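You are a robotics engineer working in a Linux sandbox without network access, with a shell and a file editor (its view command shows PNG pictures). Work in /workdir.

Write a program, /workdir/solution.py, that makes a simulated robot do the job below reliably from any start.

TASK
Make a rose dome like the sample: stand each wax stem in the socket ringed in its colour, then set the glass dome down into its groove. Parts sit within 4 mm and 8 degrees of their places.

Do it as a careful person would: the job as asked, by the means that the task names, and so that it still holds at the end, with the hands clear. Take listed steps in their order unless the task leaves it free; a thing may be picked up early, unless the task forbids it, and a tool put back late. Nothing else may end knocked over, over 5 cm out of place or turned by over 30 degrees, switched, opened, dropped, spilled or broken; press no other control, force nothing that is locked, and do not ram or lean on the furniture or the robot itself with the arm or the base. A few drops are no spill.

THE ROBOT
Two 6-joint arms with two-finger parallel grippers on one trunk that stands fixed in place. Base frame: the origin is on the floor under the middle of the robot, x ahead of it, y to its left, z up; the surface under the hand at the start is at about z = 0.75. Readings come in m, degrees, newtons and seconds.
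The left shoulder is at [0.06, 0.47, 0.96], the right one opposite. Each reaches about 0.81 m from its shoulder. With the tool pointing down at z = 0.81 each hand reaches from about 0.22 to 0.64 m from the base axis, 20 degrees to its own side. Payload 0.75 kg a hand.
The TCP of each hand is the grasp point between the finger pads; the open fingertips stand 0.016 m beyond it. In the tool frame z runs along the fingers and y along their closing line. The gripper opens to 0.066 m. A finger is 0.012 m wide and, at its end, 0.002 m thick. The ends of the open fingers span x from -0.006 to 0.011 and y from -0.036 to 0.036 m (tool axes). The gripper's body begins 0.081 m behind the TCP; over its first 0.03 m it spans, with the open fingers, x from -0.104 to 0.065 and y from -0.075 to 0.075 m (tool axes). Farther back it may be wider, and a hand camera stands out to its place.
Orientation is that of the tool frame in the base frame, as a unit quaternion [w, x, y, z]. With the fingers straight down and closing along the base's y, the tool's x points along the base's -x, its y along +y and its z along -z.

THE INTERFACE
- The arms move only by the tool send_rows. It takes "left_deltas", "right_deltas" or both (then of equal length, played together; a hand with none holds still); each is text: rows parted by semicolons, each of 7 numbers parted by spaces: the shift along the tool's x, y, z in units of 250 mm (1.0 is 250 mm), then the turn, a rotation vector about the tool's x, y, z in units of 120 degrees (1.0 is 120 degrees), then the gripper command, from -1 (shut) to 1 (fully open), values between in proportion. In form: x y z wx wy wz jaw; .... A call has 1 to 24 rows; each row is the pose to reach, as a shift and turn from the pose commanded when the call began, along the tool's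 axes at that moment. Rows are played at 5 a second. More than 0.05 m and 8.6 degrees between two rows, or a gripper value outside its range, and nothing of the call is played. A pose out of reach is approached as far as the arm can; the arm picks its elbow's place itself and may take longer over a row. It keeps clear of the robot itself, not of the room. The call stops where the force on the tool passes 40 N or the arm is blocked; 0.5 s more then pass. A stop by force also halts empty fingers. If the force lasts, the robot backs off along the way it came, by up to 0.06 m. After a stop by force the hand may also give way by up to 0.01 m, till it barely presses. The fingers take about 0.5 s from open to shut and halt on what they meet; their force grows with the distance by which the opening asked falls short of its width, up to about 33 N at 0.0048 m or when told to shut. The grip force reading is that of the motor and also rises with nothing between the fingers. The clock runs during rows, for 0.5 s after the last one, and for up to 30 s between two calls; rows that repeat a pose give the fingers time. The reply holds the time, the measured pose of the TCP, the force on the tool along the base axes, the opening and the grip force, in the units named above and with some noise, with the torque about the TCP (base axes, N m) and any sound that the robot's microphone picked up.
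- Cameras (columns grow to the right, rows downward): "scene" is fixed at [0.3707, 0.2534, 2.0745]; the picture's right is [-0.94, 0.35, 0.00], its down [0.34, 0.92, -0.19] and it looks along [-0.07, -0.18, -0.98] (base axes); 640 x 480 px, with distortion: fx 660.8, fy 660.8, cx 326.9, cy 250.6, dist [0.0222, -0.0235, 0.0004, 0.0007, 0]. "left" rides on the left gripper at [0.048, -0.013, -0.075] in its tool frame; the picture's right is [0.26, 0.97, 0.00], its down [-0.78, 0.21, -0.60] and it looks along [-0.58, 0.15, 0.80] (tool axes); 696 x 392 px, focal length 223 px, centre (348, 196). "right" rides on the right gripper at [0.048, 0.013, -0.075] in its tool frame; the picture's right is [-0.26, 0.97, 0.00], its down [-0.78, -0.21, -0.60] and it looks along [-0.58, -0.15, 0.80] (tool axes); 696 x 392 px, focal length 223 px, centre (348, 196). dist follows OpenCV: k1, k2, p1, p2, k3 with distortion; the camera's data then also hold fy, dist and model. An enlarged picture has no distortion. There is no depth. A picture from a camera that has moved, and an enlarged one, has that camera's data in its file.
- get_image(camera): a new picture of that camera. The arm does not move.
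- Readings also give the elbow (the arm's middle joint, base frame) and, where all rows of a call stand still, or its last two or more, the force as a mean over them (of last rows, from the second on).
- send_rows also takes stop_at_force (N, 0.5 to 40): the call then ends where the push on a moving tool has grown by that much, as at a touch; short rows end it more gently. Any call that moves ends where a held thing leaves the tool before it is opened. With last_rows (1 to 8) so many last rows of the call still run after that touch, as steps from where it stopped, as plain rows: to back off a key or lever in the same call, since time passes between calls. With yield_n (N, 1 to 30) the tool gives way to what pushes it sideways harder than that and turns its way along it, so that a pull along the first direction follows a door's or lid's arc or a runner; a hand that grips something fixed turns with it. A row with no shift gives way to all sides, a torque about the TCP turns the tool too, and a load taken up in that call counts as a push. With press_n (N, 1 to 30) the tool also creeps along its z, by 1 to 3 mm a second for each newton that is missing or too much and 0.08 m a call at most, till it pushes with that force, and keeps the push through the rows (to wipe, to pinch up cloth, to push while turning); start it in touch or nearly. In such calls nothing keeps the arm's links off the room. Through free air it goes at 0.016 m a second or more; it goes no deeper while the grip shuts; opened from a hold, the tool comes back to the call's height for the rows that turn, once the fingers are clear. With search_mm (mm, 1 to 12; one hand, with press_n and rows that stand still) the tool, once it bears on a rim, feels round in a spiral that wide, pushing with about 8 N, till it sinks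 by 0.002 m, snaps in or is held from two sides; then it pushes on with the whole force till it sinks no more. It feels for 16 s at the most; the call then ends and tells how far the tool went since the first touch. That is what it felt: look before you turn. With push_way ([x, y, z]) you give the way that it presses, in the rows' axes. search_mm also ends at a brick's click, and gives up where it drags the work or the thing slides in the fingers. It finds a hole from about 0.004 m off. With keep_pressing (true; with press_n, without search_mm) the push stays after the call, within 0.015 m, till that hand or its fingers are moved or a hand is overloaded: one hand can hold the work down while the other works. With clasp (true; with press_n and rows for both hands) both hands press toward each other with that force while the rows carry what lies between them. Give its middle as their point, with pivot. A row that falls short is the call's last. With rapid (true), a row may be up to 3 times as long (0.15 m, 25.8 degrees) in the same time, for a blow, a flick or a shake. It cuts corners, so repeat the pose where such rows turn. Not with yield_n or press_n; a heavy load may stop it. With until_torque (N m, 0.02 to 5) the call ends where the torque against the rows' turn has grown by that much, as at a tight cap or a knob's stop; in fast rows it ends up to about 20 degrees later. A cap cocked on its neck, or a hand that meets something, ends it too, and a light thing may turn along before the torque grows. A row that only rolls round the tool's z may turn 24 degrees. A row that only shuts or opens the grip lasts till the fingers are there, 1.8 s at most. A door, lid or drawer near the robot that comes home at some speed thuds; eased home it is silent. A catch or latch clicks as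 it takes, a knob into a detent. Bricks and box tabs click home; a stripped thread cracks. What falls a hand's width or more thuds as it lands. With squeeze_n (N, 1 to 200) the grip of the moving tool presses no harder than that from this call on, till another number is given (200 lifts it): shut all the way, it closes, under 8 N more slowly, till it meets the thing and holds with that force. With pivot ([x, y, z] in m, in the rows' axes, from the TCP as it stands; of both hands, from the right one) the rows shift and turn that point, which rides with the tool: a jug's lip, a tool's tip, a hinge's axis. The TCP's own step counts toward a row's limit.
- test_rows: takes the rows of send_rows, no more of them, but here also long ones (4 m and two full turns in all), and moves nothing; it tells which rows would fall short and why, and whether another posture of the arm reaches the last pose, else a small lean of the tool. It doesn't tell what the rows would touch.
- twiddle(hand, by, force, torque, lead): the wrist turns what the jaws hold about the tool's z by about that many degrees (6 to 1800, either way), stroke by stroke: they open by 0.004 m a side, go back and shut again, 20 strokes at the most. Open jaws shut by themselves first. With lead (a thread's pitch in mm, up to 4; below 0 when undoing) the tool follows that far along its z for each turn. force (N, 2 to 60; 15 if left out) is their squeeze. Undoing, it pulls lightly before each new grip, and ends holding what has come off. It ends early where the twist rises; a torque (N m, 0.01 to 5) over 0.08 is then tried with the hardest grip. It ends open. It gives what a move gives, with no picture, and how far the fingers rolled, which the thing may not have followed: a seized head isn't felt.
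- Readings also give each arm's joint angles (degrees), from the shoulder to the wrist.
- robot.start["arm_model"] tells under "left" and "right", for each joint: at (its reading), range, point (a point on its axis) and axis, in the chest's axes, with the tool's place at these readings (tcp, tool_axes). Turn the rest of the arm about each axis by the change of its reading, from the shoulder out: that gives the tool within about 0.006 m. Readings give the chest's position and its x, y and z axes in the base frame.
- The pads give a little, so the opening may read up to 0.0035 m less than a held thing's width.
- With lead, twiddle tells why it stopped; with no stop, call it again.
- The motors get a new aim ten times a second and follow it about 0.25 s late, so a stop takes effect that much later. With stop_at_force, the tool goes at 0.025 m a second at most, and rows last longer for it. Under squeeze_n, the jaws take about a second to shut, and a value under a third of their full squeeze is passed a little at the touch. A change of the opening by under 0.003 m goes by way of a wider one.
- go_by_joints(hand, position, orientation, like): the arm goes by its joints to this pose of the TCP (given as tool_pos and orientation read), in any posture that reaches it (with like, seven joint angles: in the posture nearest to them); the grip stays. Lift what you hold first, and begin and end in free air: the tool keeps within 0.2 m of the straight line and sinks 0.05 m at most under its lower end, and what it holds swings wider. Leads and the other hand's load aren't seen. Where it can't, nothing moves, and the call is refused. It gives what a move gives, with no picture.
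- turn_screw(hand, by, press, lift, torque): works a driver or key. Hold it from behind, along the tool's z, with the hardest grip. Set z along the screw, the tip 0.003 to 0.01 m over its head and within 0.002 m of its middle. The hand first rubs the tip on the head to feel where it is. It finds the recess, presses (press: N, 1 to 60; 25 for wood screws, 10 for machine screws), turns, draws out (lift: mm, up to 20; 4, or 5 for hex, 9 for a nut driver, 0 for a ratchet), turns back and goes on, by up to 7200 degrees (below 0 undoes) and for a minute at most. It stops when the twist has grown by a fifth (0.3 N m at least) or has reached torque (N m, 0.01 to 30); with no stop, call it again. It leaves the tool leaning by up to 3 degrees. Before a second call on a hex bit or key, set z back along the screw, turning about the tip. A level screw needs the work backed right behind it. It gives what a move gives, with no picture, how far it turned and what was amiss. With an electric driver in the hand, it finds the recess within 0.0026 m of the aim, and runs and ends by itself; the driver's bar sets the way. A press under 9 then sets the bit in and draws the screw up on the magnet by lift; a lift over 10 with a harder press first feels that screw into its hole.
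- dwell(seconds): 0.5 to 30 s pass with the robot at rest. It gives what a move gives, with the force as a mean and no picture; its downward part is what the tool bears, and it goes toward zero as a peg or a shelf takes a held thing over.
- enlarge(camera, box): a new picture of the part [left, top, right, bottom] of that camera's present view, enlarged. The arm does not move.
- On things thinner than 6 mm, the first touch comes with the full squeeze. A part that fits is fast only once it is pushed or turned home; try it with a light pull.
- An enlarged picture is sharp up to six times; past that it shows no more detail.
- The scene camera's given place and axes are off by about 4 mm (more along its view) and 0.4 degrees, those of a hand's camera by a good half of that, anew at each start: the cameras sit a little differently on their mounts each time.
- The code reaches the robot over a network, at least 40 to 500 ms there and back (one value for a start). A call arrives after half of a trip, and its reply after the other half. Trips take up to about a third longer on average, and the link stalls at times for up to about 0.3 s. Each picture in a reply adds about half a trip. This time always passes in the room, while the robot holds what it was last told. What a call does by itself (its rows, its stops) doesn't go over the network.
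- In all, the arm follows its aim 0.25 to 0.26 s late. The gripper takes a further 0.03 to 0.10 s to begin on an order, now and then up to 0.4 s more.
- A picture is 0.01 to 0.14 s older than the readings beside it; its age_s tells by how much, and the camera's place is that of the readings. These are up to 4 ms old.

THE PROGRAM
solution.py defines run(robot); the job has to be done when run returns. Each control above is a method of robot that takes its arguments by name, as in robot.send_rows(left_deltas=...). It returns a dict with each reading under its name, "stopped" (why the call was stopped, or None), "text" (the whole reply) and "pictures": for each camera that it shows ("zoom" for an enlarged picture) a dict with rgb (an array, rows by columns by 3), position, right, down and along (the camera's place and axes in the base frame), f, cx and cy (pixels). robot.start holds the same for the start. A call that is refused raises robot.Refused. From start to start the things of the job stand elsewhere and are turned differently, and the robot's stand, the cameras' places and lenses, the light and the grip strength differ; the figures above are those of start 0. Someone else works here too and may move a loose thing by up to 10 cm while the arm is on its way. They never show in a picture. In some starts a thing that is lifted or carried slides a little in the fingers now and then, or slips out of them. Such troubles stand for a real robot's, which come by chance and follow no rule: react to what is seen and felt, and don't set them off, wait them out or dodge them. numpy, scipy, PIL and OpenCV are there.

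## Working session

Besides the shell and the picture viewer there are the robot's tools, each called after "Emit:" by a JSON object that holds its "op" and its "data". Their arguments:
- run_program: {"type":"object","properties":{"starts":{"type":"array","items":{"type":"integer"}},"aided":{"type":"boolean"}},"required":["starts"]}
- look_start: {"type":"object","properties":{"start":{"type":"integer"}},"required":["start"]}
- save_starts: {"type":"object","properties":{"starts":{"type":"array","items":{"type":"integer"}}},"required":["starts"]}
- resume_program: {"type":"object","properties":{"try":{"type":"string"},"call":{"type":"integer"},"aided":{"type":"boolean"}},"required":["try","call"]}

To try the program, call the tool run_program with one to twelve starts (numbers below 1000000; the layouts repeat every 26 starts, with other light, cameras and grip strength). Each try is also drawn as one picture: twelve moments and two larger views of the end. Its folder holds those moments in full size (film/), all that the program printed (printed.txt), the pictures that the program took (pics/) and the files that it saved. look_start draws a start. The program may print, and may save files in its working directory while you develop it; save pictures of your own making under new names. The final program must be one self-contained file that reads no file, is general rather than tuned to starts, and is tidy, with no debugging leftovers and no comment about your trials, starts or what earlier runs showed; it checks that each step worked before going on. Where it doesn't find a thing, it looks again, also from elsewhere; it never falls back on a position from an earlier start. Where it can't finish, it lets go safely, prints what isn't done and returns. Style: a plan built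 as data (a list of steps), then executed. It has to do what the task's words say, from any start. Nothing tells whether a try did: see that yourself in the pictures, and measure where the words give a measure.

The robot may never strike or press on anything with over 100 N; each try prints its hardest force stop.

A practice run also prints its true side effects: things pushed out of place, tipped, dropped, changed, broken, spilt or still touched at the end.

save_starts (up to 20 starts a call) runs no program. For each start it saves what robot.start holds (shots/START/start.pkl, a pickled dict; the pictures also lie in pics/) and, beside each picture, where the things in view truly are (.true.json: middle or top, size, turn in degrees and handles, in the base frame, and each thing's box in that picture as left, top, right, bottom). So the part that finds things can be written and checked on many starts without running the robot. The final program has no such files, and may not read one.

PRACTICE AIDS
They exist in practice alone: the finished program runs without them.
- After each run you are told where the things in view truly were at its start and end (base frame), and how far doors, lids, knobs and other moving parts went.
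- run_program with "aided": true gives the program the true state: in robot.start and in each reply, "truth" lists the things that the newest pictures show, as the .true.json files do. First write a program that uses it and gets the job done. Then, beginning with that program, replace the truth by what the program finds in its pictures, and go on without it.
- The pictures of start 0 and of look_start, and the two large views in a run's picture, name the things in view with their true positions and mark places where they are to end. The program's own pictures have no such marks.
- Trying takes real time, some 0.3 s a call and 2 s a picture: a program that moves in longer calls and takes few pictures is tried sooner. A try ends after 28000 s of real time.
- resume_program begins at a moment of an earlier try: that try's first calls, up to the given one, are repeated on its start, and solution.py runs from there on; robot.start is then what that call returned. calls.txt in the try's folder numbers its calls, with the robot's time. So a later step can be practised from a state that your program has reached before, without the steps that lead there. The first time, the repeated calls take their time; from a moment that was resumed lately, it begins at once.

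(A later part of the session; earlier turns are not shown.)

```bash
cd /workdir; grep -v -E "plinth (left|right)|stands|REFUSED" runs/031_start110/trace.txt | grep -v "measure \(green\|red\|pink\)" | head -34 | cut -c1-170; echo; grep -v -E "plinth (left|right)|stands|REFUSED|measure" runs/030_start109/trace.txt | head -14 | cut -c1-170; python3 - <<'E'
import pickle
LOG,_=pickle.load(open('runs/030_start109/log.pkl','rb'))
for n,e in enumerate(LOG[:80]):
    if not isinstance(e[2],str):
        for t in e[2].get('truth') or []:
            if 'yellow wax' in t['name']: print(n,t)
E
```

```text
[0 0] CLEAR_HANDS
[5 1155] CHECK_STEMS
[11 1157] survey [395.7 -28.1] dome [ 375.7 -193.6] [('y', 261, 182)]
[11 1157] UNCONFIRMED
[27 1179] PLANT yellow rose
[37 1188] survey [395.7 -28.1] dome [ 375.7 -193.6] [('y', 261, 182)]
[37 1188] LOCATE
[45 1207]    measure yellow stem d [-9.8  3.5 -3.4] 0.4 z 66.6 [0.5 0.8 1.  0.8]
[45 1207]  pick yellow stem CARRY left cost 3.06 open 16 lean 130 place 25.5 bite 5.0 y 0.0 roll 0 q [ 25  16 140  73  50  32]
[51 1222]       glide [-0.9  0.7  1.4] 
[51 1222]       settle [-0.9  0.7  1.4] 
[52 1224]       glide [-1.3  1.6 -0.6] 
[55 1228]       glide [-0.6 -0.  -1.1] 
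[55 1228]   held lean 130 place 26.3 bite 5.1 y 0.0 0.0023
[55 1228] LAY_DOWN yellow rose
[60 1238]       glide [-1.1 -0.5  0.5] 
[64 1244]       glide [-1.4 -0.5 -1.1] 
[72 1251] survey [395.7 -28.1] dome [ 375.7 -193.6] [('y', 342, 352)]
[72 1251] LOCATE
[78 1264]    measure yellow stem d [-2.6  3.9  1. ] 1.4 z 3.0 [1.  0.5 1.  0.5]
[78 1264]  pick yellow stem direct left cost 1.60 open 16 lean 54 place 19.2 bite 5.0 y 0.0 roll -0 q [ 38  15 132 -39  42 -52]
[83 1274]       glide [-0.  -1.1  1.1] 
[83 1274]       settle [-0.  -1.1  1.1] 
[84 1275]       glide [-0.3 -1.2  3. ] 
[88 1281]       glide [-0.6  0.4 -2. ] 
[88 1281]   held lean 54 place 19.5 bite 4.0 y 0.0 0.0025
[107 1317]    measure yellow stem d [ 1.2 -0.8 -0.4] 1.6 z 72.9 [1.  1.  0.8 0. ]
[107 1317]   sighted True lean 52 place 19.4 bite 3.1 y 0.5 foot [-22.2  40.2  44.3] tilt [-1.3  1.3]
[108 1321]       glide [-1.8  0.2 -0.9] foot [-1.7  0.2  9.1] tilt [-0.1  0. ]
[117 1328]    measure yellow stem d [ 4.2 -5.8  5.5] 5.9 z 43.4 [0.  0.4 0.8 0. ]
[117 1328]    measure yellow stem d [  7.4 -10.1   0.6] 4.1 z 39.4 [0.1 1.  0.4 0. ]
[117 1328]    measure yellow stem d [ 0.9 -2.1  8.2] 6.9 z 46.6 [0.1 0.1 0.6 0. ]
[117 1328]    measure yellow stem d [ 1.3 -2.6  3.8] 3.5 z 44.8 [0.  0.  0.2 0. ]
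[117 1328]    measure yellow stem d [-2.   1.8  3.1] 1.6 z 43.2 [0.  0.2 0.3 0. ]

[0 0] CLEAR_HANDS
[5 1019] CHECK_STEMS
[27 1043] survey [406.   19.4] dome [ 408.4 -158.2] [('y', 493, -326)]
[27 1043] UNCONFIRMED
[43 1064] PLANT yellow rose
[69 1095] survey [405.5  19.8] dome [ 408.4 -158.2] [('y', 493, -325)]
[69 1095] SET_DOME_ASIDE
[69 1095] FETCH_DOME
[69 1095] LOCATE
[78 1136]  pick dome direct right cost 0.00 open 66 lean -25 place 157.0 bite 11.0 y 0.0 roll 0 q [ 56  20  84 -25  76 -86]
[84 1146]       glide [-0.5  0.3  0.9] 
[84 1146]       settle [-0.5  0.3  0.9] 
[85 1148]       glide [-0.2  0.8  1.2] 
[88 1155]       glide [ 0.2 -0.8 -2. ] 
0 {'name': 'yellow wax rose stem', 'centre': [-0.026, 0.788, 0.009], 'size': [0.03, 0.03, 0.07], 'yaw': 4.0, 'tilt': 78, 'foot_top_z': [-0.018, 0.036]}
1 {'name': 'yellow wax rose stem', 'centre': [-0.026, 0.788, 0.009], 'size': [0.03, 0.03, 0.07], 'yaw': 4.0, 'tilt': 78, 'foot_top_z': [-0.018, 0.036]}
2 {'name': 'yellow wax rose stem', 'centre': [-0.026, 0.788, 0.009], 'size': [0.03, 0.03, 0.07], 'yaw': 4.0, 'tilt': 78, 'foot_top_z': [-0.018, 0.036]}
3 {'name': 'yellow wax rose stem', 'centre': [-0.026, 0.788, 0.009], 'size': [0.03, 0.03, 0.07], 'yaw': 4.0, 'tilt': 78, 'foot_top_z': [-0.018, 0.036]}
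4 {'name': 'yellow wax rose stem', 'centre': [-0.026, 0.788, 0.009], 'size': [0.03, 0.03, 0.07], 'yaw': 4.0, 'tilt': 78, 'foot_top_z': [-0.018, 0.036]}
5 {'name': 'yellow wax rose stem', 'centre': [-0.026, 0.788, 0.009], 'size': [0.03, 0.03, 0.07], 'yaw': 4.0, 'tilt': 78, 'foot_top_z': [-0.018, 0.036]}
6 {'name': 'yellow wax rose stem', 'centre': [-0.026, 0.788, 0.009], 'size': [0.03, 0.03, 0.07], 'yaw': 4.0, 'tilt': 78, 'foot_top_z': [-0.018, 0.036]}
7 {'name': 'yellow wax rose stem', 'centre': [-0.026, 0.788, 0.009], 'size': [0.03, 0.03, 0.07], 'yaw': 4.0, 'tilt': 78, 'foot_top_z': [-0.018, 0.036]}
8 {'name': 'yellow wax rose stem', 'centre': [-0.026, 0.788, 0.009], 'size': [0.03, 0.03, 0.07], 'yaw': 4.0, 'tilt': 78, 'foot_top_z': [-0.018, 0.036]}
9 {'name': 'yellow wax rose stem', 'centre': [-0.026, 0.788, 0.009], 'size': [0.03, 0.03, 0.07], 'yaw': 4.0, 'tilt': 78, 'foot_top_z': [-0.018, 0.036]}
10 {'name': 'yellow wax rose stem', 'centre': [-0.026, 0.788, 0.009], 'size': [0.03, 0.03, 0.07], 'yaw': 4.0, 'tilt': 78, 'foot_top_z': [-0.018, 0.036]}
11 {'name': 'yellow wax rose stem', 'centre': [-0.026, 0.788, 0.009], 'size': [0.03, 0.03, 0.07], 'yaw': 4.0, 'tilt': 78, 'foot_top_z': [-0.018, 0.036]}
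12 {'name': 'yellow wax rose stem', 'centre': [-0.026, 0.788, 0.009], 'size': [0.03, 0.03, 0.07], 'yaw': 4.0, 'tilt': 78, 'foot_top_z': [-0.018, 0.036]}
13 {'name': 'yellow wax rose stem', 'centre': [-0.026, 0.788, 0.009], 'size': [0.03, 0.03, 0.07], 'yaw': 4.0, 'tilt': 78, 'foot_top_z': [-0.018, 0.036]}
14 {'name': 'yellow wax rose stem', 'centre': [-0.026, 0.788, 0.009], 'size': [0.03, 0.03, 0.07], 'yaw': 4.0, 'tilt': 78, 'foot_top_z': [-0.018, 0.036]}
15 {'name': 'yellow wax rose stem', 'centre': [-0.026, 0.788, 0.009], 'size': [0.03, 0.03, 0.07], 'yaw': 4.0, 'tilt': 78, 'foot_top_z': [-0.018, 0.036]}
16 {'name': 'yellow wax rose stem', 'centre': [-0.026, 0.788, 0.009], 'size': [0.03, 0.03, 0.07], 'yaw': 4.0, 'tilt': 78, 'foot_top_z': [-0.018, 0.036]}
17 {'name': 'yellow wax rose stem', 'centre': [-0.026, 0.788, 0.009], 'size': [0.03, 0.03, 0.07], 'yaw': 4.0, 'tilt': 78, 'foot_top_z': [-0.018, 0.036]}
18 {'name': 'yellow wax rose stem', 'centre': [-0.026, 0.788, 0.009], 'size': [0.03, 0.03, 0.07], 'yaw': 4.0, 'tilt': 78, 'foot_top_z': [-0.018, 0.036]}
19 {'name': 'yellow wax rose stem', 'centre': [-0.026, 0.788, 0.009], 'size': [0.03, 0.03, 0.07], 'yaw': 4.0, 'tilt': 78, 'foot_top_z': [-0.018, 0.036]}
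20 {'name': 'yellow wax rose stem', 'centre': [-0.026, 0.788, 0.009], 'size': [0.03, 0.03, 0.07], 'yaw': 4.0, 'tilt': 78, 'foot_top_z': [-0.018, 0.036]}
21 {'name': 'yellow wax rose stem', 'centre': [-0.026, 0.788, 0.009], 'size': [0.03, 0.03, 0.07], 'yaw': 4.0, 'tilt': 78, 'foot_top_z': [-0.018, 0.036]}
22 {'name': 'yellow wax rose stem', 'centre': [-0.026, 0.788, 0.009], 'size': [0.03, 0.03, 0.07], 'yaw': 4.0, 'tilt': 78, 'foot_top_z': [-0.018, 0.036]}
23 {'name': 'yellow wax rose stem', 'centre': [-0.026, 0.788, 0.009], 'size': [0.03, 0.03, 0.07], 'yaw': 4.0, 'tilt': 78, 'foot_top_z': [-0.018, 0.036]}
24 {'name': 'yellow wax rose stem', 'centre': [-0.026, 0.788, 0.009], 'size': [0.03, 0.03, 0.07], 'yaw': 4.0, 'tilt': 78, 'foot_top_z': [-0.018, 0.036]}
25 {'name': 'yellow wax rose stem', 'centre': [-0.026, 0.788, 0.009], 'size': [0.03, 0.03, 0.07], 'yaw': 4.0, 'tilt': 78, 'foot_top_z': [-0.018, 0.036]}
26 {'name': 'yellow wax rose stem', 'centre': [-0.026, 0.788, 0.009], 'size': [0.03, 0.03, 0.07], 'yaw': 4.0, 'tilt': 78, 'foot_top_z': [-0.018, 0.036]}
27 {'name': 'yellow wax rose stem', 'centre': [-0.026, 0.788, 0.009], 'size': [0.03, 0.03, 0.07], 'yaw': 4.0, 'tilt': 78, 'foot_top_z': [-0.018, 0.036]}
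28 {'name': 'yellow wax rose stem', 'centre': [-0.026, 0.788, 0.009], 'size': [0.03, 0.03, 0.07], 'yaw': 4.0, 'tilt': 78, 'foot_top_z': [-0.018, 0.036]}
29 {'name': 'yellow wax rose stem', 'centre': [-0.026, 0.788, 0.009], 'size': [0.03, 0.03, 0.07], 'yaw': 4.0, 'tilt': 78, 'foot_top_z': [-0.018, 0.036]}
30 {'name': 'yellow wax rose stem', 'centre': [-0.026, 0.788, 0.009], 'size': [0.03, 0.03, 0.07], 'yaw': 4.0, 'tilt': 78, 'foot_top_z': [-0.018, 0.036]}
31 {'name': 'yellow wax rose stem', 'centre': [-0.026, 0.788, 0.009], 'size': [0.03, 0.03, 0.07], 'yaw': 4.0, 'tilt': 78, 'foot_top_z': [-0.018, 0.036]}
32 {'name': 'yellow wax rose stem', 'centre': [-0.026, 0.788, 0.009], 'size': [0.03, 0.03, 0.07], 'yaw': 4.0, 'tilt': 78, 'foot_top_z': [-0.018, 0.036]}
33 {'name': 'yellow wax rose stem', 'centre': [-0.026, 0.788, 0.009], 'size': [0.03, 0.03, 0.07], 'yaw': 4.0, 'tilt': 78, 'foot_top_z': [-0.018, 0.036]}
34 {'name': 'yellow wax rose stem', 'centre': [-0.026, 0.788, 0.009], 'size': [0.03, 0.03, 0.07], 'yaw': 4.0, 'tilt': 78, 'foot_top_z': [-0.018, 0.036]}
35 {'name': 'yellow wax rose stem', 'centre': [-0.026, 0.788, 0.009], 'size': [0.03, 0.03, 0.07], 'yaw': 4.0, 'tilt': 78, 'foot_top_z': [-0.018, 0.036]}
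36 {'name': 'yellow wax rose stem', 'centre': [-0.026, 0.788, 0.009], 'size': [0.03, 0.03, 0.07], 'yaw': 4.0, 'tilt': 78, 'foot_top_z': [-0.018, 0.036]}
37 {'name': 'yellow wax rose stem', 'centre': [-0.026, 0.788, 0.009], 'size': [0.03, 0.03, 0.07], 'yaw': 4.0, 'tilt': 78, 'foot_top_z': [-0.018, 0.036]}
38 {'name': 'yellow wax rose stem', 'centre': [-0.026, 0.788, 0.009], 'size': [0.03, 0.03, 0.07], 'yaw': 4.0, 'tilt': 78, 'foot_top_z': [-0.018, 0.036]}
39 {'name': 'yellow wax rose stem', 'centre': [-0.026, 0.788, 0.009], 'size': [0.03, 0.03, 0.07], 'yaw': 4.0, 'tilt': 78, 'foot_top_z': [-0.018, 0.036]}
40 {'name': 'yellow wax rose stem', 'centre': [-0.026, 0.788, 0.009], 'size': [0.03, 0.03, 0.07], 'yaw': 4.0, 'tilt': 78, 'foot_top_z': [-0.018, 0.036]}
41 {'name': 'yellow wax rose stem', 'centre': [-0.026, 0.788, 0.009], 'size': [0.03, 0.03, 0.07], 'yaw': 4.0, 'tilt': 78, 'foot_top_z': [-0.018, 0.036]}
42 {'name': 'yellow wax rose stem', 'centre': [-0.026, 0.788, 0.009], 'size': [0.03, 0.03, 0.07], 'yaw': 4.0, 'tilt': 78, 'foot_top_z': [-0.018, 0.036]}
43 {'name': 'yellow wax rose stem', 'centre': [-0.026, 0.788, 0.009], 'size': [0.03, 0.03, 0.07], 'yaw': 4.0, 'tilt': 78, 'foot_top_z': [-0.018, 0.036]}
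44 {'name': 'yellow wax rose stem', 'centre': [-0.026, 0.788, 0.009], 'size': [0.03, 0.03, 0.07], 'yaw': 4.0, 'tilt': 78, 'foot_top_z': [-0.018, 0.036]}
45 {'name': 'yellow wax rose stem', 'centre': [-0.026, 0.788, 0.009], 'size': [0.03, 0.03, 0.07], 'yaw': 4.0, 'tilt': 78, 'foot_top_z': [-0.018, 0.036]}
46 {'name': 'yellow wax rose stem', 'centre': [-0.026, 0.788, 0.009], 'size': [0.03, 0.03, 0.07], 'yaw': 4.0, 'tilt': 78, 'foot_top_z': [-0.018, 0.036]}
47 {'name': 'yellow wax rose stem', 'centre': [-0.026, 0.788, 0.009], 'size': [0.03, 0.03, 0.07], 'yaw': 4.0, 'tilt': 78, 'foot_top_z': [-0.018, 0.036]}
48 {'name': 'yellow wax rose stem', 'centre': [-0.026, 0.788, 0.009], 'size': [0.03, 0.03, 0.07], 'yaw': 4.0, 'tilt': 78, 'foot_top_z': [-0.018, 0.036]}
49 {'name': 'yellow wax rose stem', 'centre': [-0.026, 0.788, 0.009], 'size': [0.03, 0.03, 0.07], 'yaw': 4.0, 'tilt': 78, 'foot_top_z': [-0.018, 0.036]}
50 {'name': 'yellow wax rose stem', 'centre': [-0.026, 0.788, 0.009], 'size': [0.03, 0.03, 0.07], 'yaw': 4.0, 'tilt': 78, 'foot_top_z': [-0.018, 0.036]}
51 {'name': 'yellow wax rose stem', 'centre': [-0.026, 0.788, 0.009], 'size': [0.03, 0.03, 0.07], 'yaw': 4.0, 'tilt': 78, 'foot_top_z': [-0.018, 0.036]}
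52 {'name': 'yellow wax rose stem', 'centre': [-0.026, 0.788, 0.009], 'size': [0.03, 0.03, 0.07], 'yaw': 4.0, 'tilt': 78, 'foot_top_z': [-0.018, 0.036]}
53 {'name': 'yellow wax rose stem', 'centre': [-0.026, 0.788, 0.009], 'size': [0.03, 0.03, 0.07], 'yaw': 4.0, 'tilt': 78, 'foot_top_z': [-0.018, 0.036]}
54 {'name': 'yellow wax rose stem', 'centre': [-0.026, 0.788, 0.009], 'size': [0.03, 0.03, 0.07], 'yaw': 4.0, 'tilt': 78, 'foot_top_z': [-0.018, 0.036]}
55 {'name': 'yellow wax rose stem', 'centre': [-0.026, 0.788, 0.009], 'size': [0.03, 0.03, 0.07], 'yaw': 4.0, 'tilt': 78, 'foot_top_z': [-0.018, 0.036]}
56 {'name': 'yellow wax rose stem', 'centre': [-0.026, 0.788, 0.009], 'size': [0.03, 0.03, 0.07], 'yaw': 4.0, 'tilt': 78, 'foot_top_z': [-0.018, 0.036]}
57 {'name': 'yellow wax rose stem', 'centre': [-0.026, 0.788, 0.009], 'size': [0.03, 0.03, 0.07], 'yaw': 4.0, 'tilt': 78, 'foot_top_z': [-0.018, 0.036]}
58 {'name': 'yellow wax rose stem', 'centre': [-0.026, 0.788, 0.009], 'size': [0.03, 0.03, 0.07], 'yaw': 4.0, 'tilt': 78, 'foot_top_z': [-0.018, 0.036]}
59 {'name': 'yellow wax rose stem', 'centre': [-0.026, 0.788, 0.009], 'size': [0.03, 0.03, 0.07], 'yaw': 4.0, 'tilt': 78, 'foot_top_z': [-0.018, 0.036]}
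60 {'name': 'yellow wax rose stem', 'centre': [-0.026, 0.788, 0.009], 'size': [0.03, 0.03, 0.07], 'yaw': 4.0, 'tilt': 78, 'foot_top_z': [-0.018, 0.036]}
61 {'name': 'yellow wax rose stem', 'centre': [-0.026, 0.788, 0.009], 'size': [0.03, 0.03, 0.07], 'yaw': 4.0, 'tilt': 78, 'foot_top_z': [-0.018, 0.036]}
62 {'name': 'yellow wax rose stem', 'centre': [-0.026, 0.788, 0.009], 'size': [0.03, 0.03, 0.07], 'yaw': 4.0, 'tilt': 78, 'foot_top_z': [-0.018, 0.036]}
63 {'name': 'yellow wax rose stem', 'centre': [-0.026, 0.788, 0.009], 'size': [0.03, 0.03, 0.07], 'yaw': 4.0, 'tilt': 78, 'foot_top_z': [-0.018, 0.036]}
64 {'name': 'yellow wax rose stem', 'centre': [-0.026, 0.788, 0.009], 'size': [0.03, 0.03, 0.07], 'yaw': 4.0, 'tilt': 78, 'foot_top_z': [-0.018, 0.036]}
65 {'name': 'yellow wax rose stem', 'centre': [-0.026, 0.788, 0.009], 'size': [0.03, 0.03, 0.07], 'yaw': 4.0, 'tilt': 78, 'foot_top_z': [-0.018, 0.036]}
66 {'name': 'yellow wax rose stem', 'centre': [-0.026, 0.788, 0.009], 'size': [0.03, 0.03, 0.07], 'yaw': 4.0, 'tilt': 78, 'foot_top_z': [-0.018, 0.036]}
67 {'name': 'yellow wax rose stem', 'centre': [-0.026, 0.788, 0.009], 'size': [0.03, 0.03, 0.07], 'yaw': 4.0, 'tilt': 78, 'foot_top_z': [-0.018, 0.036]}
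68 {'name': 'yellow wax rose stem', 'centre': [-0.026, 0.788, 0.009], 'size': [0.03, 0.03, 0.07], 'yaw': 4.0, 'tilt': 78, 'foot_top_z': [-0.018, 0.036]}
69 {'name': 'yellow wax rose stem', 'centre': [-0.026, 0.788, 0.009], 'size': [0.03, 0.03, 0.07], 'yaw': 4.0, 'tilt': 78, 'foot_top_z': [-0.018, 0.036]}
70 {'name': 'yellow wax rose stem', 'centre': [-0.026, 0.788, 0.009], 'size': [0.03, 0.03, 0.07], 'yaw': 4.0, 'tilt': 78, 'foot_top_z': [-0.018, 0.036]}
71 {'name': 'yellow wax rose stem', 'centre': [-0.026, 0.788, 0.009], 'size': [0.03, 0.03, 0.07], 'yaw': 4.0, 'tilt': 78, 'foot_top_z': [-0.018, 0.036]}
72 {'name': 'yellow wax rose stem', 'centre': [-0.026, 0.788, 0.009], 'size': [0.03, 0.03, 0.07], 'yaw': 4.0, 'tilt': 78, 'foot_top_z': [-0.018, 0.036]}
73 {'name': 'yellow wax rose stem', 'centre': [-0.026, 0.788, 0.009], 'size': [0.03, 0.03, 0.07], 'yaw': 4.0, 'tilt': 78, 'foot_top_z': [-0.018, 0.036]}
74 {'name': 'yellow wax rose stem', 'centre': [-0.026, 0.788, 0.009], 'size': [0.03, 0.03, 0.07], 'yaw': 4.0, 'tilt': 78, 'foot_top_z': [-0.018, 0.036]}
75 {'name': 'yellow wax rose stem', 'centre': [-0.026, 0.788, 0.009], 'size': [0.03, 0.03, 0.07], 'yaw': 4.0, 'tilt': 78, 'foot_top_z': [-0.018, 0.036]}
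76 {'name': 'yellow wax rose stem', 'centre': [-0.026, 0.788, 0.009], 'size': [0.03, 0.03, 0.07], 'yaw': 4.0, 'tilt': 78, 'foot_top_z': [-0.018, 0.036]}
77 {'name': 'yellow wax rose stem', 'centre': [-0.026, 0.788, 0.009], 'size': [0.03, 0.03, 0.07], 'yaw': 4.0, 'tilt': 78, 'foot_top_z': [-0.018, 0.036]}
78 {'name': 'yellow wax rose stem', 'centre': [-0.026, 0.788, 0.009], 'size': [0.03, 0.03, 0.07], 'yaw': 4.0, 'tilt': 78, 'foot_top_z': [-0.018, 0.036]}
79 {'name': 'yellow wax rose stem', 'centre': [-0.026, 0.788, 0.009], 'size': [0.03, 0.03, 0.07], 'yaw': 4.0, 'tilt': 78, 'foot_top_z': [-0.018, 0.036]}
```

View /workdir/runs/030_start109/film.png

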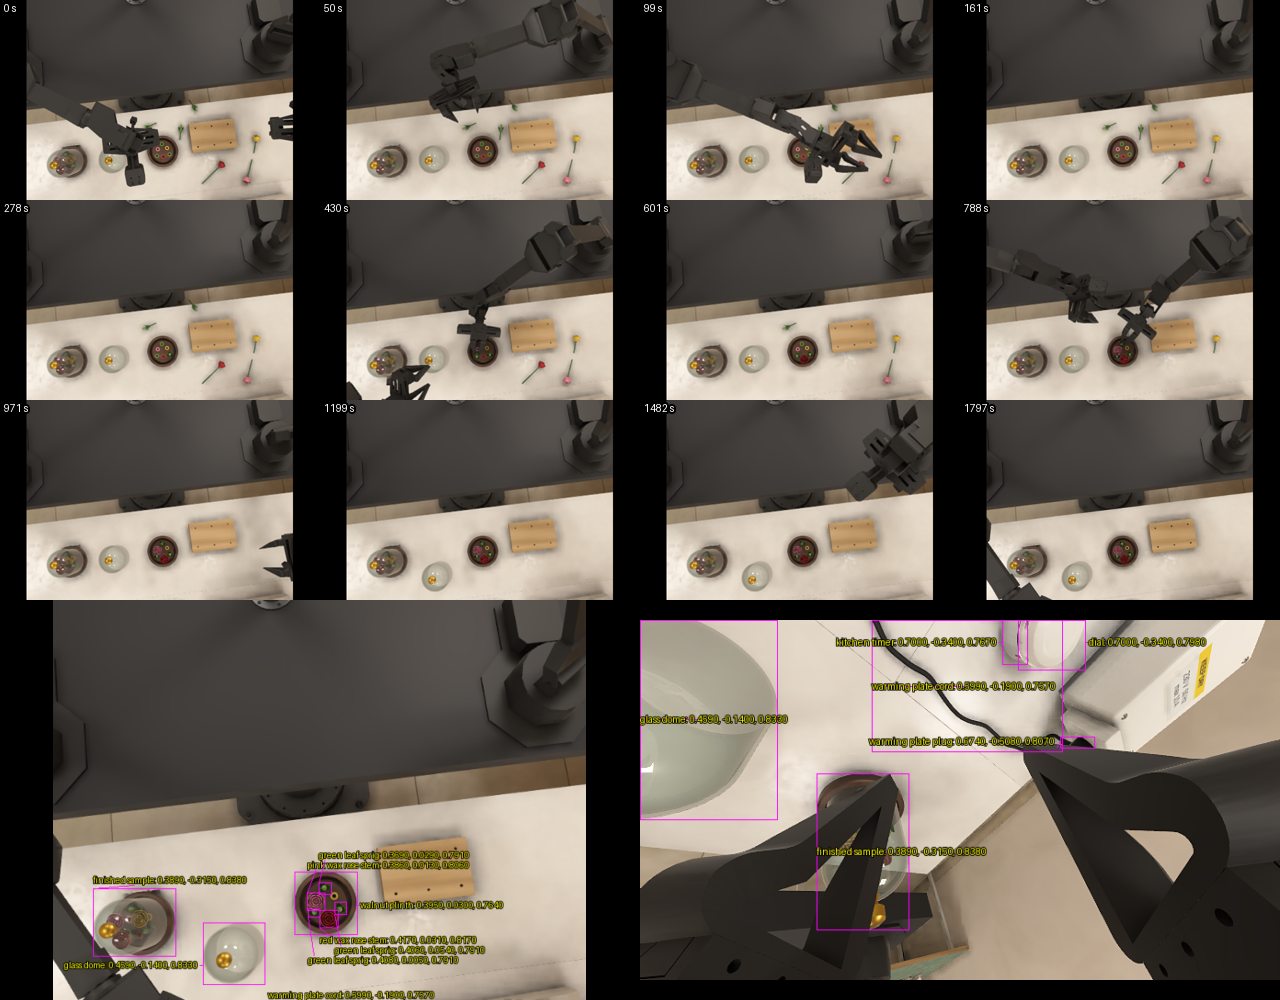

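```bash
cd /workdir; ls; ls runs | tail -20; wc -l src/*; cat src/40_parts.py
```

```text
dev
pics
runs
shots
solution.py
src
start0
026_start108
026_start109
026_start110
026_start111
027_start100
027_start101
027_start108
027_start109
027_start110
027_start112
027_start113
027_start114
027_start115
027_start116
027_start117
027_start118
028_start108
029_start101
030_start109
031_start110
   123 src/10_geometry.py
   307 src/20_arm.py
   239 src/30_view.py
   305 src/40_parts.py
   115 src/50_survey.py
   348 src/60_rig.py
   406 src/70_grips.py
   397 src/80_stems.py
    76 src/90_plan.py
  2316 total


# ---------------------------------------------------------------- parts

def lathe(profile, count=32):
    """The corners of a solid of revolution, from (radius, height) pairs in millimetres."""
    return np.vstack([circle(radius / 1000, height / 1000, count) for radius, height in profile])


@dataclass
class Piece:
    """A convex solid of one material. Between the heights in `span` its outline is true to
    `rough`, and shows as a step of at least `clarity` in the material's field."""
    material: str
    corners: np.ndarray
    rough: float = 0.0002
    span: tuple = (-1.0, 1.0)
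    clarity: float = 0.35
    wall: float = 0.0


def axis_frame(origin, axis):
    """A frame with its z along an axis and its y level."""
    return pose(axes_from(axis, UP + [1e-6, 0, 0]), origin)


# The plinth's frame lies in the middle of its top face, with x toward the red socket.
PLINTH_HEIGHT, PLINTH_RADIUS, GROOVE_DEPTH, SOCKET_DEPTH = 0.028, 0.058, 0.018, 0.018
SOCKETS = {name: (colour, radius * heading(rad(angle))) for name, colour, radius, angle in [
    ("red rose", "red", 0.020, 0), ("yellow rose", "yellow", 0.020, 120),
    ("pink rose", "pink", 0.020, 240), ("left sprig", "green", 0.027, 60),
    ("front sprig", "green", 0.027, 180), ("right sprig", "green", 0.027, 300)]}
RINGS = [Piece(colour, place + circle(0.0072, 0, 32)) for colour, place in SOCKETS.values()]
PLINTH_BODY = Piece("brown", lathe([(57.1, -25.65), (58, -10.85), (56.2, -8.95), (39, 0)], 72),
                    0.0003, span=(-1, -0.008))

# The dome's frame lies in the middle of its rim.
DOME_RADIUS, KNOB_HEIGHT = 0.047, 0.157
GLASS = Piece("glass", lathe([(47, 0), *(47 * heading(rad(np.arange(0, 90, 12)))[:, :2] + [0, 93.7])], 64),
              0.0005, clarity=0.04, wall=0.0026)
KNOB = Piece("brass", lathe([(6, 149), (11.8, 151.3), (11.8, 163), (8.5, 165.8), (1, 167)]), 0.0005, span=(0.151, 1))

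BLOCK_SIZE = np.array([0.17, 0.11, 0.025])
BLOCK = Piece("wood", BLOCK_SIZE * list(itertools.product((-0.5, 0.5), (-0.5, 0.5), (0, 1))), 0.001)

STALK_RADIUS = 0.002
STEM_LENGTH = {"green": 0.062, "yellow": 0.070, "pink": 0.092, "red": 0.114}
ROSE_HEAD = np.array([(4, -24.5), (7.5, -23), (10.5, -19), (13, -13), (15, -6), (9, 0)])
SPRIG_LEAVES = np.array([(3, 27), (7, 34), (10, 42), (10, 48), (4.5, 55), (1, 62)])
SPRIG_BUD = [(2.4, 44), (4.3, 50), (4.3, 55.5), (0.9, 62)]


def head_profile(colour):
    return SPRIG_LEAVES if colour == "green" else ROSE_HEAD + [0, 1000 * STEM_LENGTH[colour]]


def head_middle(colour):
    return STEM_LENGTH[colour] - (0.019 if colour == "green" else 0.011)


def bare_length(colour):
    return 0.026 if colour == "green" else STEM_LENGTH[colour] - 0.031


def lying_slope(colour):
    """How steeply a stem rises from foot to head when it lies on a level surface."""
    radius, height = head_profile(colour).T / 1000
    return np.arctan(np.max((radius - STALK_RADIUS) / height))


@dataclass(eq=False)
class Part:
    """Something to be handled. Its frame lies at its foot, with z toward its top."""
    frame: np.ndarray

    @property
    def foot(self):
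        return self.frame[:3, 3]

    @property
    def axis(self):
        return self.frame[:3, 2]

    @property
    def is_lying(self):
        return abs(self.axis[2]) < 0.9

    @property
    def ends(self):
        return self.foot + np.outer([0, self.length], self.axis)

    @property
    def middle(self):
        return self.ends.mean(axis=0)


class Dome(Part):
    name, length, mass, pieces = "dome", 0.167, 0.35, [GLASS, KNOB]

    @property
    def knob(self):
        return self.foot + KNOB_HEIGHT * self.axis

    @property
    def solids(self):
        return [apply(self.frame, piece.corners) for piece in self.pieces]

    @property
    def balls(self):
        heights, radii = [*np.linspace(0.018, 0.094, 5), KNOB_HEIGHT], [0.051] * 5 + [0.016]
        return balls(self.foot + np.outer(heights, self.axis), radii)

    @property
    def hanging(self):
        """The dome as it would hang from where its knob is."""
        return Dome(pose(position=self.knob - KNOB_HEIGHT * UP))

    def measure(self, views, shift, turn):
        """The fit of this part in some views, within about `shift` and `turn` of where it is."""
        moves = (grid(*[np.linspace(-2, 2, 25)] * 3) * shift) @ self.frame[:3, :3].T
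        gold = sum(sample(view.field("gold", round(0.006 * view.scale(self.knob))), view.project(self.knob + moves))
                   for view in views)
        guesses = [self.frame @ turned_about(KNOB_HEIGHT * UP, rot_y(share * np.max(turn))) for share in (0, -1, 1)]
        fits = [fit_outline(views, self.pieces, shifted(guess, move), np.minimum(shift, 0.003),
                            np.minimum(turn, 0.04) * LEVEL, (0.008, 0.005, 0.003, 0.0015), pivot=KNOB_HEIGHT)
                for move in (0, moves[np.argmax(gold - 4 * norm(moves, axis=1))]) for guess in guesses]
        return max(fits, key=lambda fit: fit.strength)


@dataclass(eq=False)
class Stem(Part):
    colour: str
    mass = 0.0

    @property
    def name(self):
        return self.colour + " stem"

    @property
    def is_rose(self):
        return self.colour != "green"

    @property
    def length(self):
        return STEM_LENGTH[self.colour]

    @property
    def head(self):
        return self.foot + head_middle(self.colour) * self.axis

    @property
    def pieces(self):
        """The stalk and the head."""
        bare = bare_length(self.colour)
        stalk = Piece("green", lathe([(1.2, 0), (1.85, 1.5), (1.85, 1000 * bare + 10)], 16),
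                      span=(-1, bare - 0.001))
        if not self.is_rose:
            return [stalk, Piece("green", lathe(SPRIG_BUD), 0.0003, span=(0.051, 1))]
        return [stalk, Piece(self.colour, lathe(head_profile(self.colour)), 0.0012, span=(bare + 0.01, 1))]

    @property
    def solids(self):
        return [apply(self.frame, corners)
                for corners in (self.pieces[0].corners, lathe(head_profile(self.colour) * [1.15, 1]))]

    @property
    def balls(self):
        radius, height = np.vstack([(2, 0), (2, 1000 * bare_length(self.colour)),
                                    head_profile(self.colour)]).T / 1000
        along = np.arange(0.002, self.length - 0.005, 0.003)
        size = np.minimum(0.93 * np.interp(along, height, radius), self.length + 0.005 - along)
        return balls(self.foot + np.outer(along, self.axis), size)

    def measure(self, views, shift, turn):
        """The fit of this part in some views, within about `shift` and `turn` of where it is."""
        return fit_outline(views, self.pieces, search_stem(views, self, shift, turn), np.minimum(shift, 0.002),
                           np.minimum(turn, 0.04) * LEVEL, (0.002, 0.001), pivot=self.length / 2)


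def stem_scores(view, colour, heads, axes, blur):
    """How well a stem, at each of these head places and directions, explains a view: up to 1
    for the head, and 1 for every 30 mm of stalk that shows as a thin green line."""
    def cover(material, marks):
        pixels = view.project(feet[:, None] + marks @ plane)
        return sample(view.field(material, blur), pixels), sample(view.seen, pixels)

    feet, sideways = heads - head_middle(colour) * axes, np.cross(axes, unit(heads - view.origin))
    plane = np.stack([axes, unit(sideways)], axis=1)
    flank = [0, STALK_RADIUS + 0.002 + blur]
    blur = np.round(blur * view.scale(heads.mean(axis=0)))

    stalk = np.outer(np.arange(0.001, bare_length(colour), 0.002), [1, 0])
    line, seen = cover("green", stalk)
    line = line - (cover("green", stalk + flank)[0] + cover("green", stalk - flank)[0]) / 2
    score = np.sum((line - 0.12) * seen, axis=1) * norm(sideways, axis=1) * 0.002 / 0.03

    head = head_profile(colour)[1:5, ::-1] / 1000
    inner = np.vstack([head * [1, share] for share in (-0.55, 0, 0.55)])
    outer = np.vstack([(head + [0, 0.005]) * [1, side] for side in (-1, 1)]
                      + [[STEM_LENGTH[colour] + 0.005, 0]] * 2)
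    for marks, weight in (inner, 1.0), (outer, -0.6):
        share, seen = cover(colour, marks)
        score += weight * np.mean(share * seen + 0.25 * (1 - seen), axis=1)
    return score


def search_stem(views, stem, shift, turn):
    """The stem's best frame near a guess, by a random search that narrows round by round."""
    random = np.random.default_rng(0)
    head, own_axes = stem.head, stem.frame[:3, :3]
    heads, axes = head[None], stem.axis[None]
    for share, blur in (1, 0.003), (0.45, 0.002), (0.2, 0.002), (0.1, 0.001), (0.04, 0.001):
        parents = random.integers(len(heads), size=1500)
        noise = share * random.normal(size=(2, 1500, 3)) * random.random((2, 1500, 1)) * 1.5
        heads = np.vstack([heads, heads[parents] + (shift * noise[0]) @ own_axes.T])
        axes = np.vstack([axes, unit(axes[parents] + np.cross((turn * noise[1]) @ own_axes.T, axes[parents]))])
        scores = sum(stem_scores(view, stem.colour, heads, axes, blur) for view in views)
        strays = np.hstack([(heads - head) @ own_axes / shift, np.cross(stem.axis, axes) @ own_axes / turn])
        best = np.argsort(0.02 * np.sum(strays**2, axis=1) - scores)[:25]
        heads, axes = heads[best], axes[best]
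    return pose(axes_from(axes[0], stem.frame[:3, 0]), heads[0] - head_middle(stem.colour) * axes[0])


@dataclass
class Fit:
    """A fitted frame. `support` is, for each view and piece, the share of the visible outline
    that was found; `strength` grows with how clear and close the edges are."""
    frame: np.ndarray
    support: np.ndarray
    strength: float


def match_outline(view, piece, frame, reach):
    """Rows of (point of the piece, edge found for it, normal / tolerance, clarity), and how
    many points were looked for."""
    scale = view.scale(apply(frame, piece.corners).mean(axis=0))
    points, normals = outline(view, apply(frame, piece.corners), max(3.0, 0.0012 * scale))
    pixels, points = view.project(points), apply(inverse(frame), points)
    wanted = ((points[:, 2] > piece.span[0]) & (points[:, 2] < piece.span[1])
              & (sample(view.seen, pixels) > 0.99))
    edges, clarity = view.find_edges(piece.material, pixels, normals, max(2.5, round(reach * scale)),
                                     piece.wall * scale * (points[:, 2] > 0.001))
    rows = np.column_stack([points, edges, normals / np.hypot(0.7, piece.rough * scale), clarity / piece.clarity])
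    return rows[wanted & (clarity > piece.clarity)], wanted.sum()


def fit_outline(views, pieces, guess, shift, turn, reaches=(0.003, 0.002, 0.0012), slack=0.0003, pivot=0.0):
    """Moves a frame, by about `shift` and `turn` in its own axes, until the pieces' outlines lie
    on the edges in the views. It turns about the height `pivot`; each view may be off by `slack`."""
    def moved(x):
        return guess @ shifted(turned_about(pivot * UP, rot(x[3:6] * turn)), x[:3] * shift)

    def misses(x, k, rows):
        offset = x[6 + 2 * k:8 + 2 * k] * slack * views[k].scale(guess[:3, 3])
        pixels = views[k].project(apply(moved(x), rows[:, :3])) + offset
        return np.sum((pixels - rows[:, 3:5]) * rows[:, 5:7], axis=1)

    x = np.zeros(6 + 2 * len(views))
    for reach in reaches:
        matches = [[match_outline(view, piece, moved(x), reach + piece.rough) for piece in pieces]
                   for view in views]
        tables = [np.vstack([rows for rows, _ in match]) for match in matches]
        x, _ = solve(lambda x: np.concatenate(
            [misses(x, k, rows) for k, rows in enumerate(tables)]), len(x))
    support = [[np.sum(abs(misses(x, k, rows)) < 2) / max(count, 8) for rows, count in match]
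               for k, match in enumerate(matches)]
    strength = sum(rows[:, 7] @ np.exp(-misses(x, k, rows) ** 2 / 2) / max(count, 8)
                   for k, match in enumerate(matches) for rows, count in match)
    return Fit(moved(x), np.array(support), strength)


def standing_stem(plinth, name):
    colour, place = SOCKETS[name]
    return Stem(plinth @ pose(position=place - SOCKET_DEPTH * UP), colour)


def seated_dome(plinth):
    return Dome(shifted(plinth, -GROOVE_DEPTH * UP))


def align_plinth(view, guess, planted, reach):
    """The plinth's frame, moved across the view by up to `reach` so that its body, the free rings
    and the heads of the planted stems lie on their colours, and a score for that."""
    def marks(material, points, weight):
        return material, view.project(apply(guess, points)), weight

    scale = view.scale(guess[:3, 3])
    spots = [marks(colour, place + circle(0.0055, (name in planted) * (head_middle(colour) - SOCKET_DEPTH), 10),
                   1 / 6) for name, (colour, place) in SOCKETS.items()]
    shift, score = best_shift(view, spots + [marks("brown", circle(0.053, -0.009, 24), 0.5)], reach * scale)
    return shifted(guess, view.camera[:3, :2] @ shift / scale), score


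def fit_plinth(view, guess, planted, reach, tilt):
    """The plinth's frame in a view, within about `reach` and `tilt` of a guess, and the share of
    its rings and rim that bear it out."""
    shift, turn = np.minimum(reach / 3, [0.01, 0.01, 0.002 + 0.1 * tilt]), np.array([tilt, tilt, 0.06])
    aligned, options = align_plinth(view, guess, planted, reach)[0], []
    for frame, first, reaches in [(guess, RINGS + [PLINTH_BODY], [0.002]), (guess, [PLINTH_BODY], [0.01, 0.005]),
                                  (aligned, RINGS, [0.005, 0.003]), (aligned, [PLINTH_BODY], [0.01, 0.005])]:
        clear = view.hiding([standing_stem(frame, name) for name in planted])
        frame = fit_outline([clear], first, frame, shift, turn, reaches, 0).frame
        fit = fit_outline([clear], RINGS + [PLINTH_BODY], frame, shift, turn, (reaches[-1], 0.002, 0.0015, 0.001), 0)
        options.append((fit.frame, (fit.support[0, :-1].mean() + fit.support[0, -1]) / 2))
    return max(options, key=lambda option: option[1])
```

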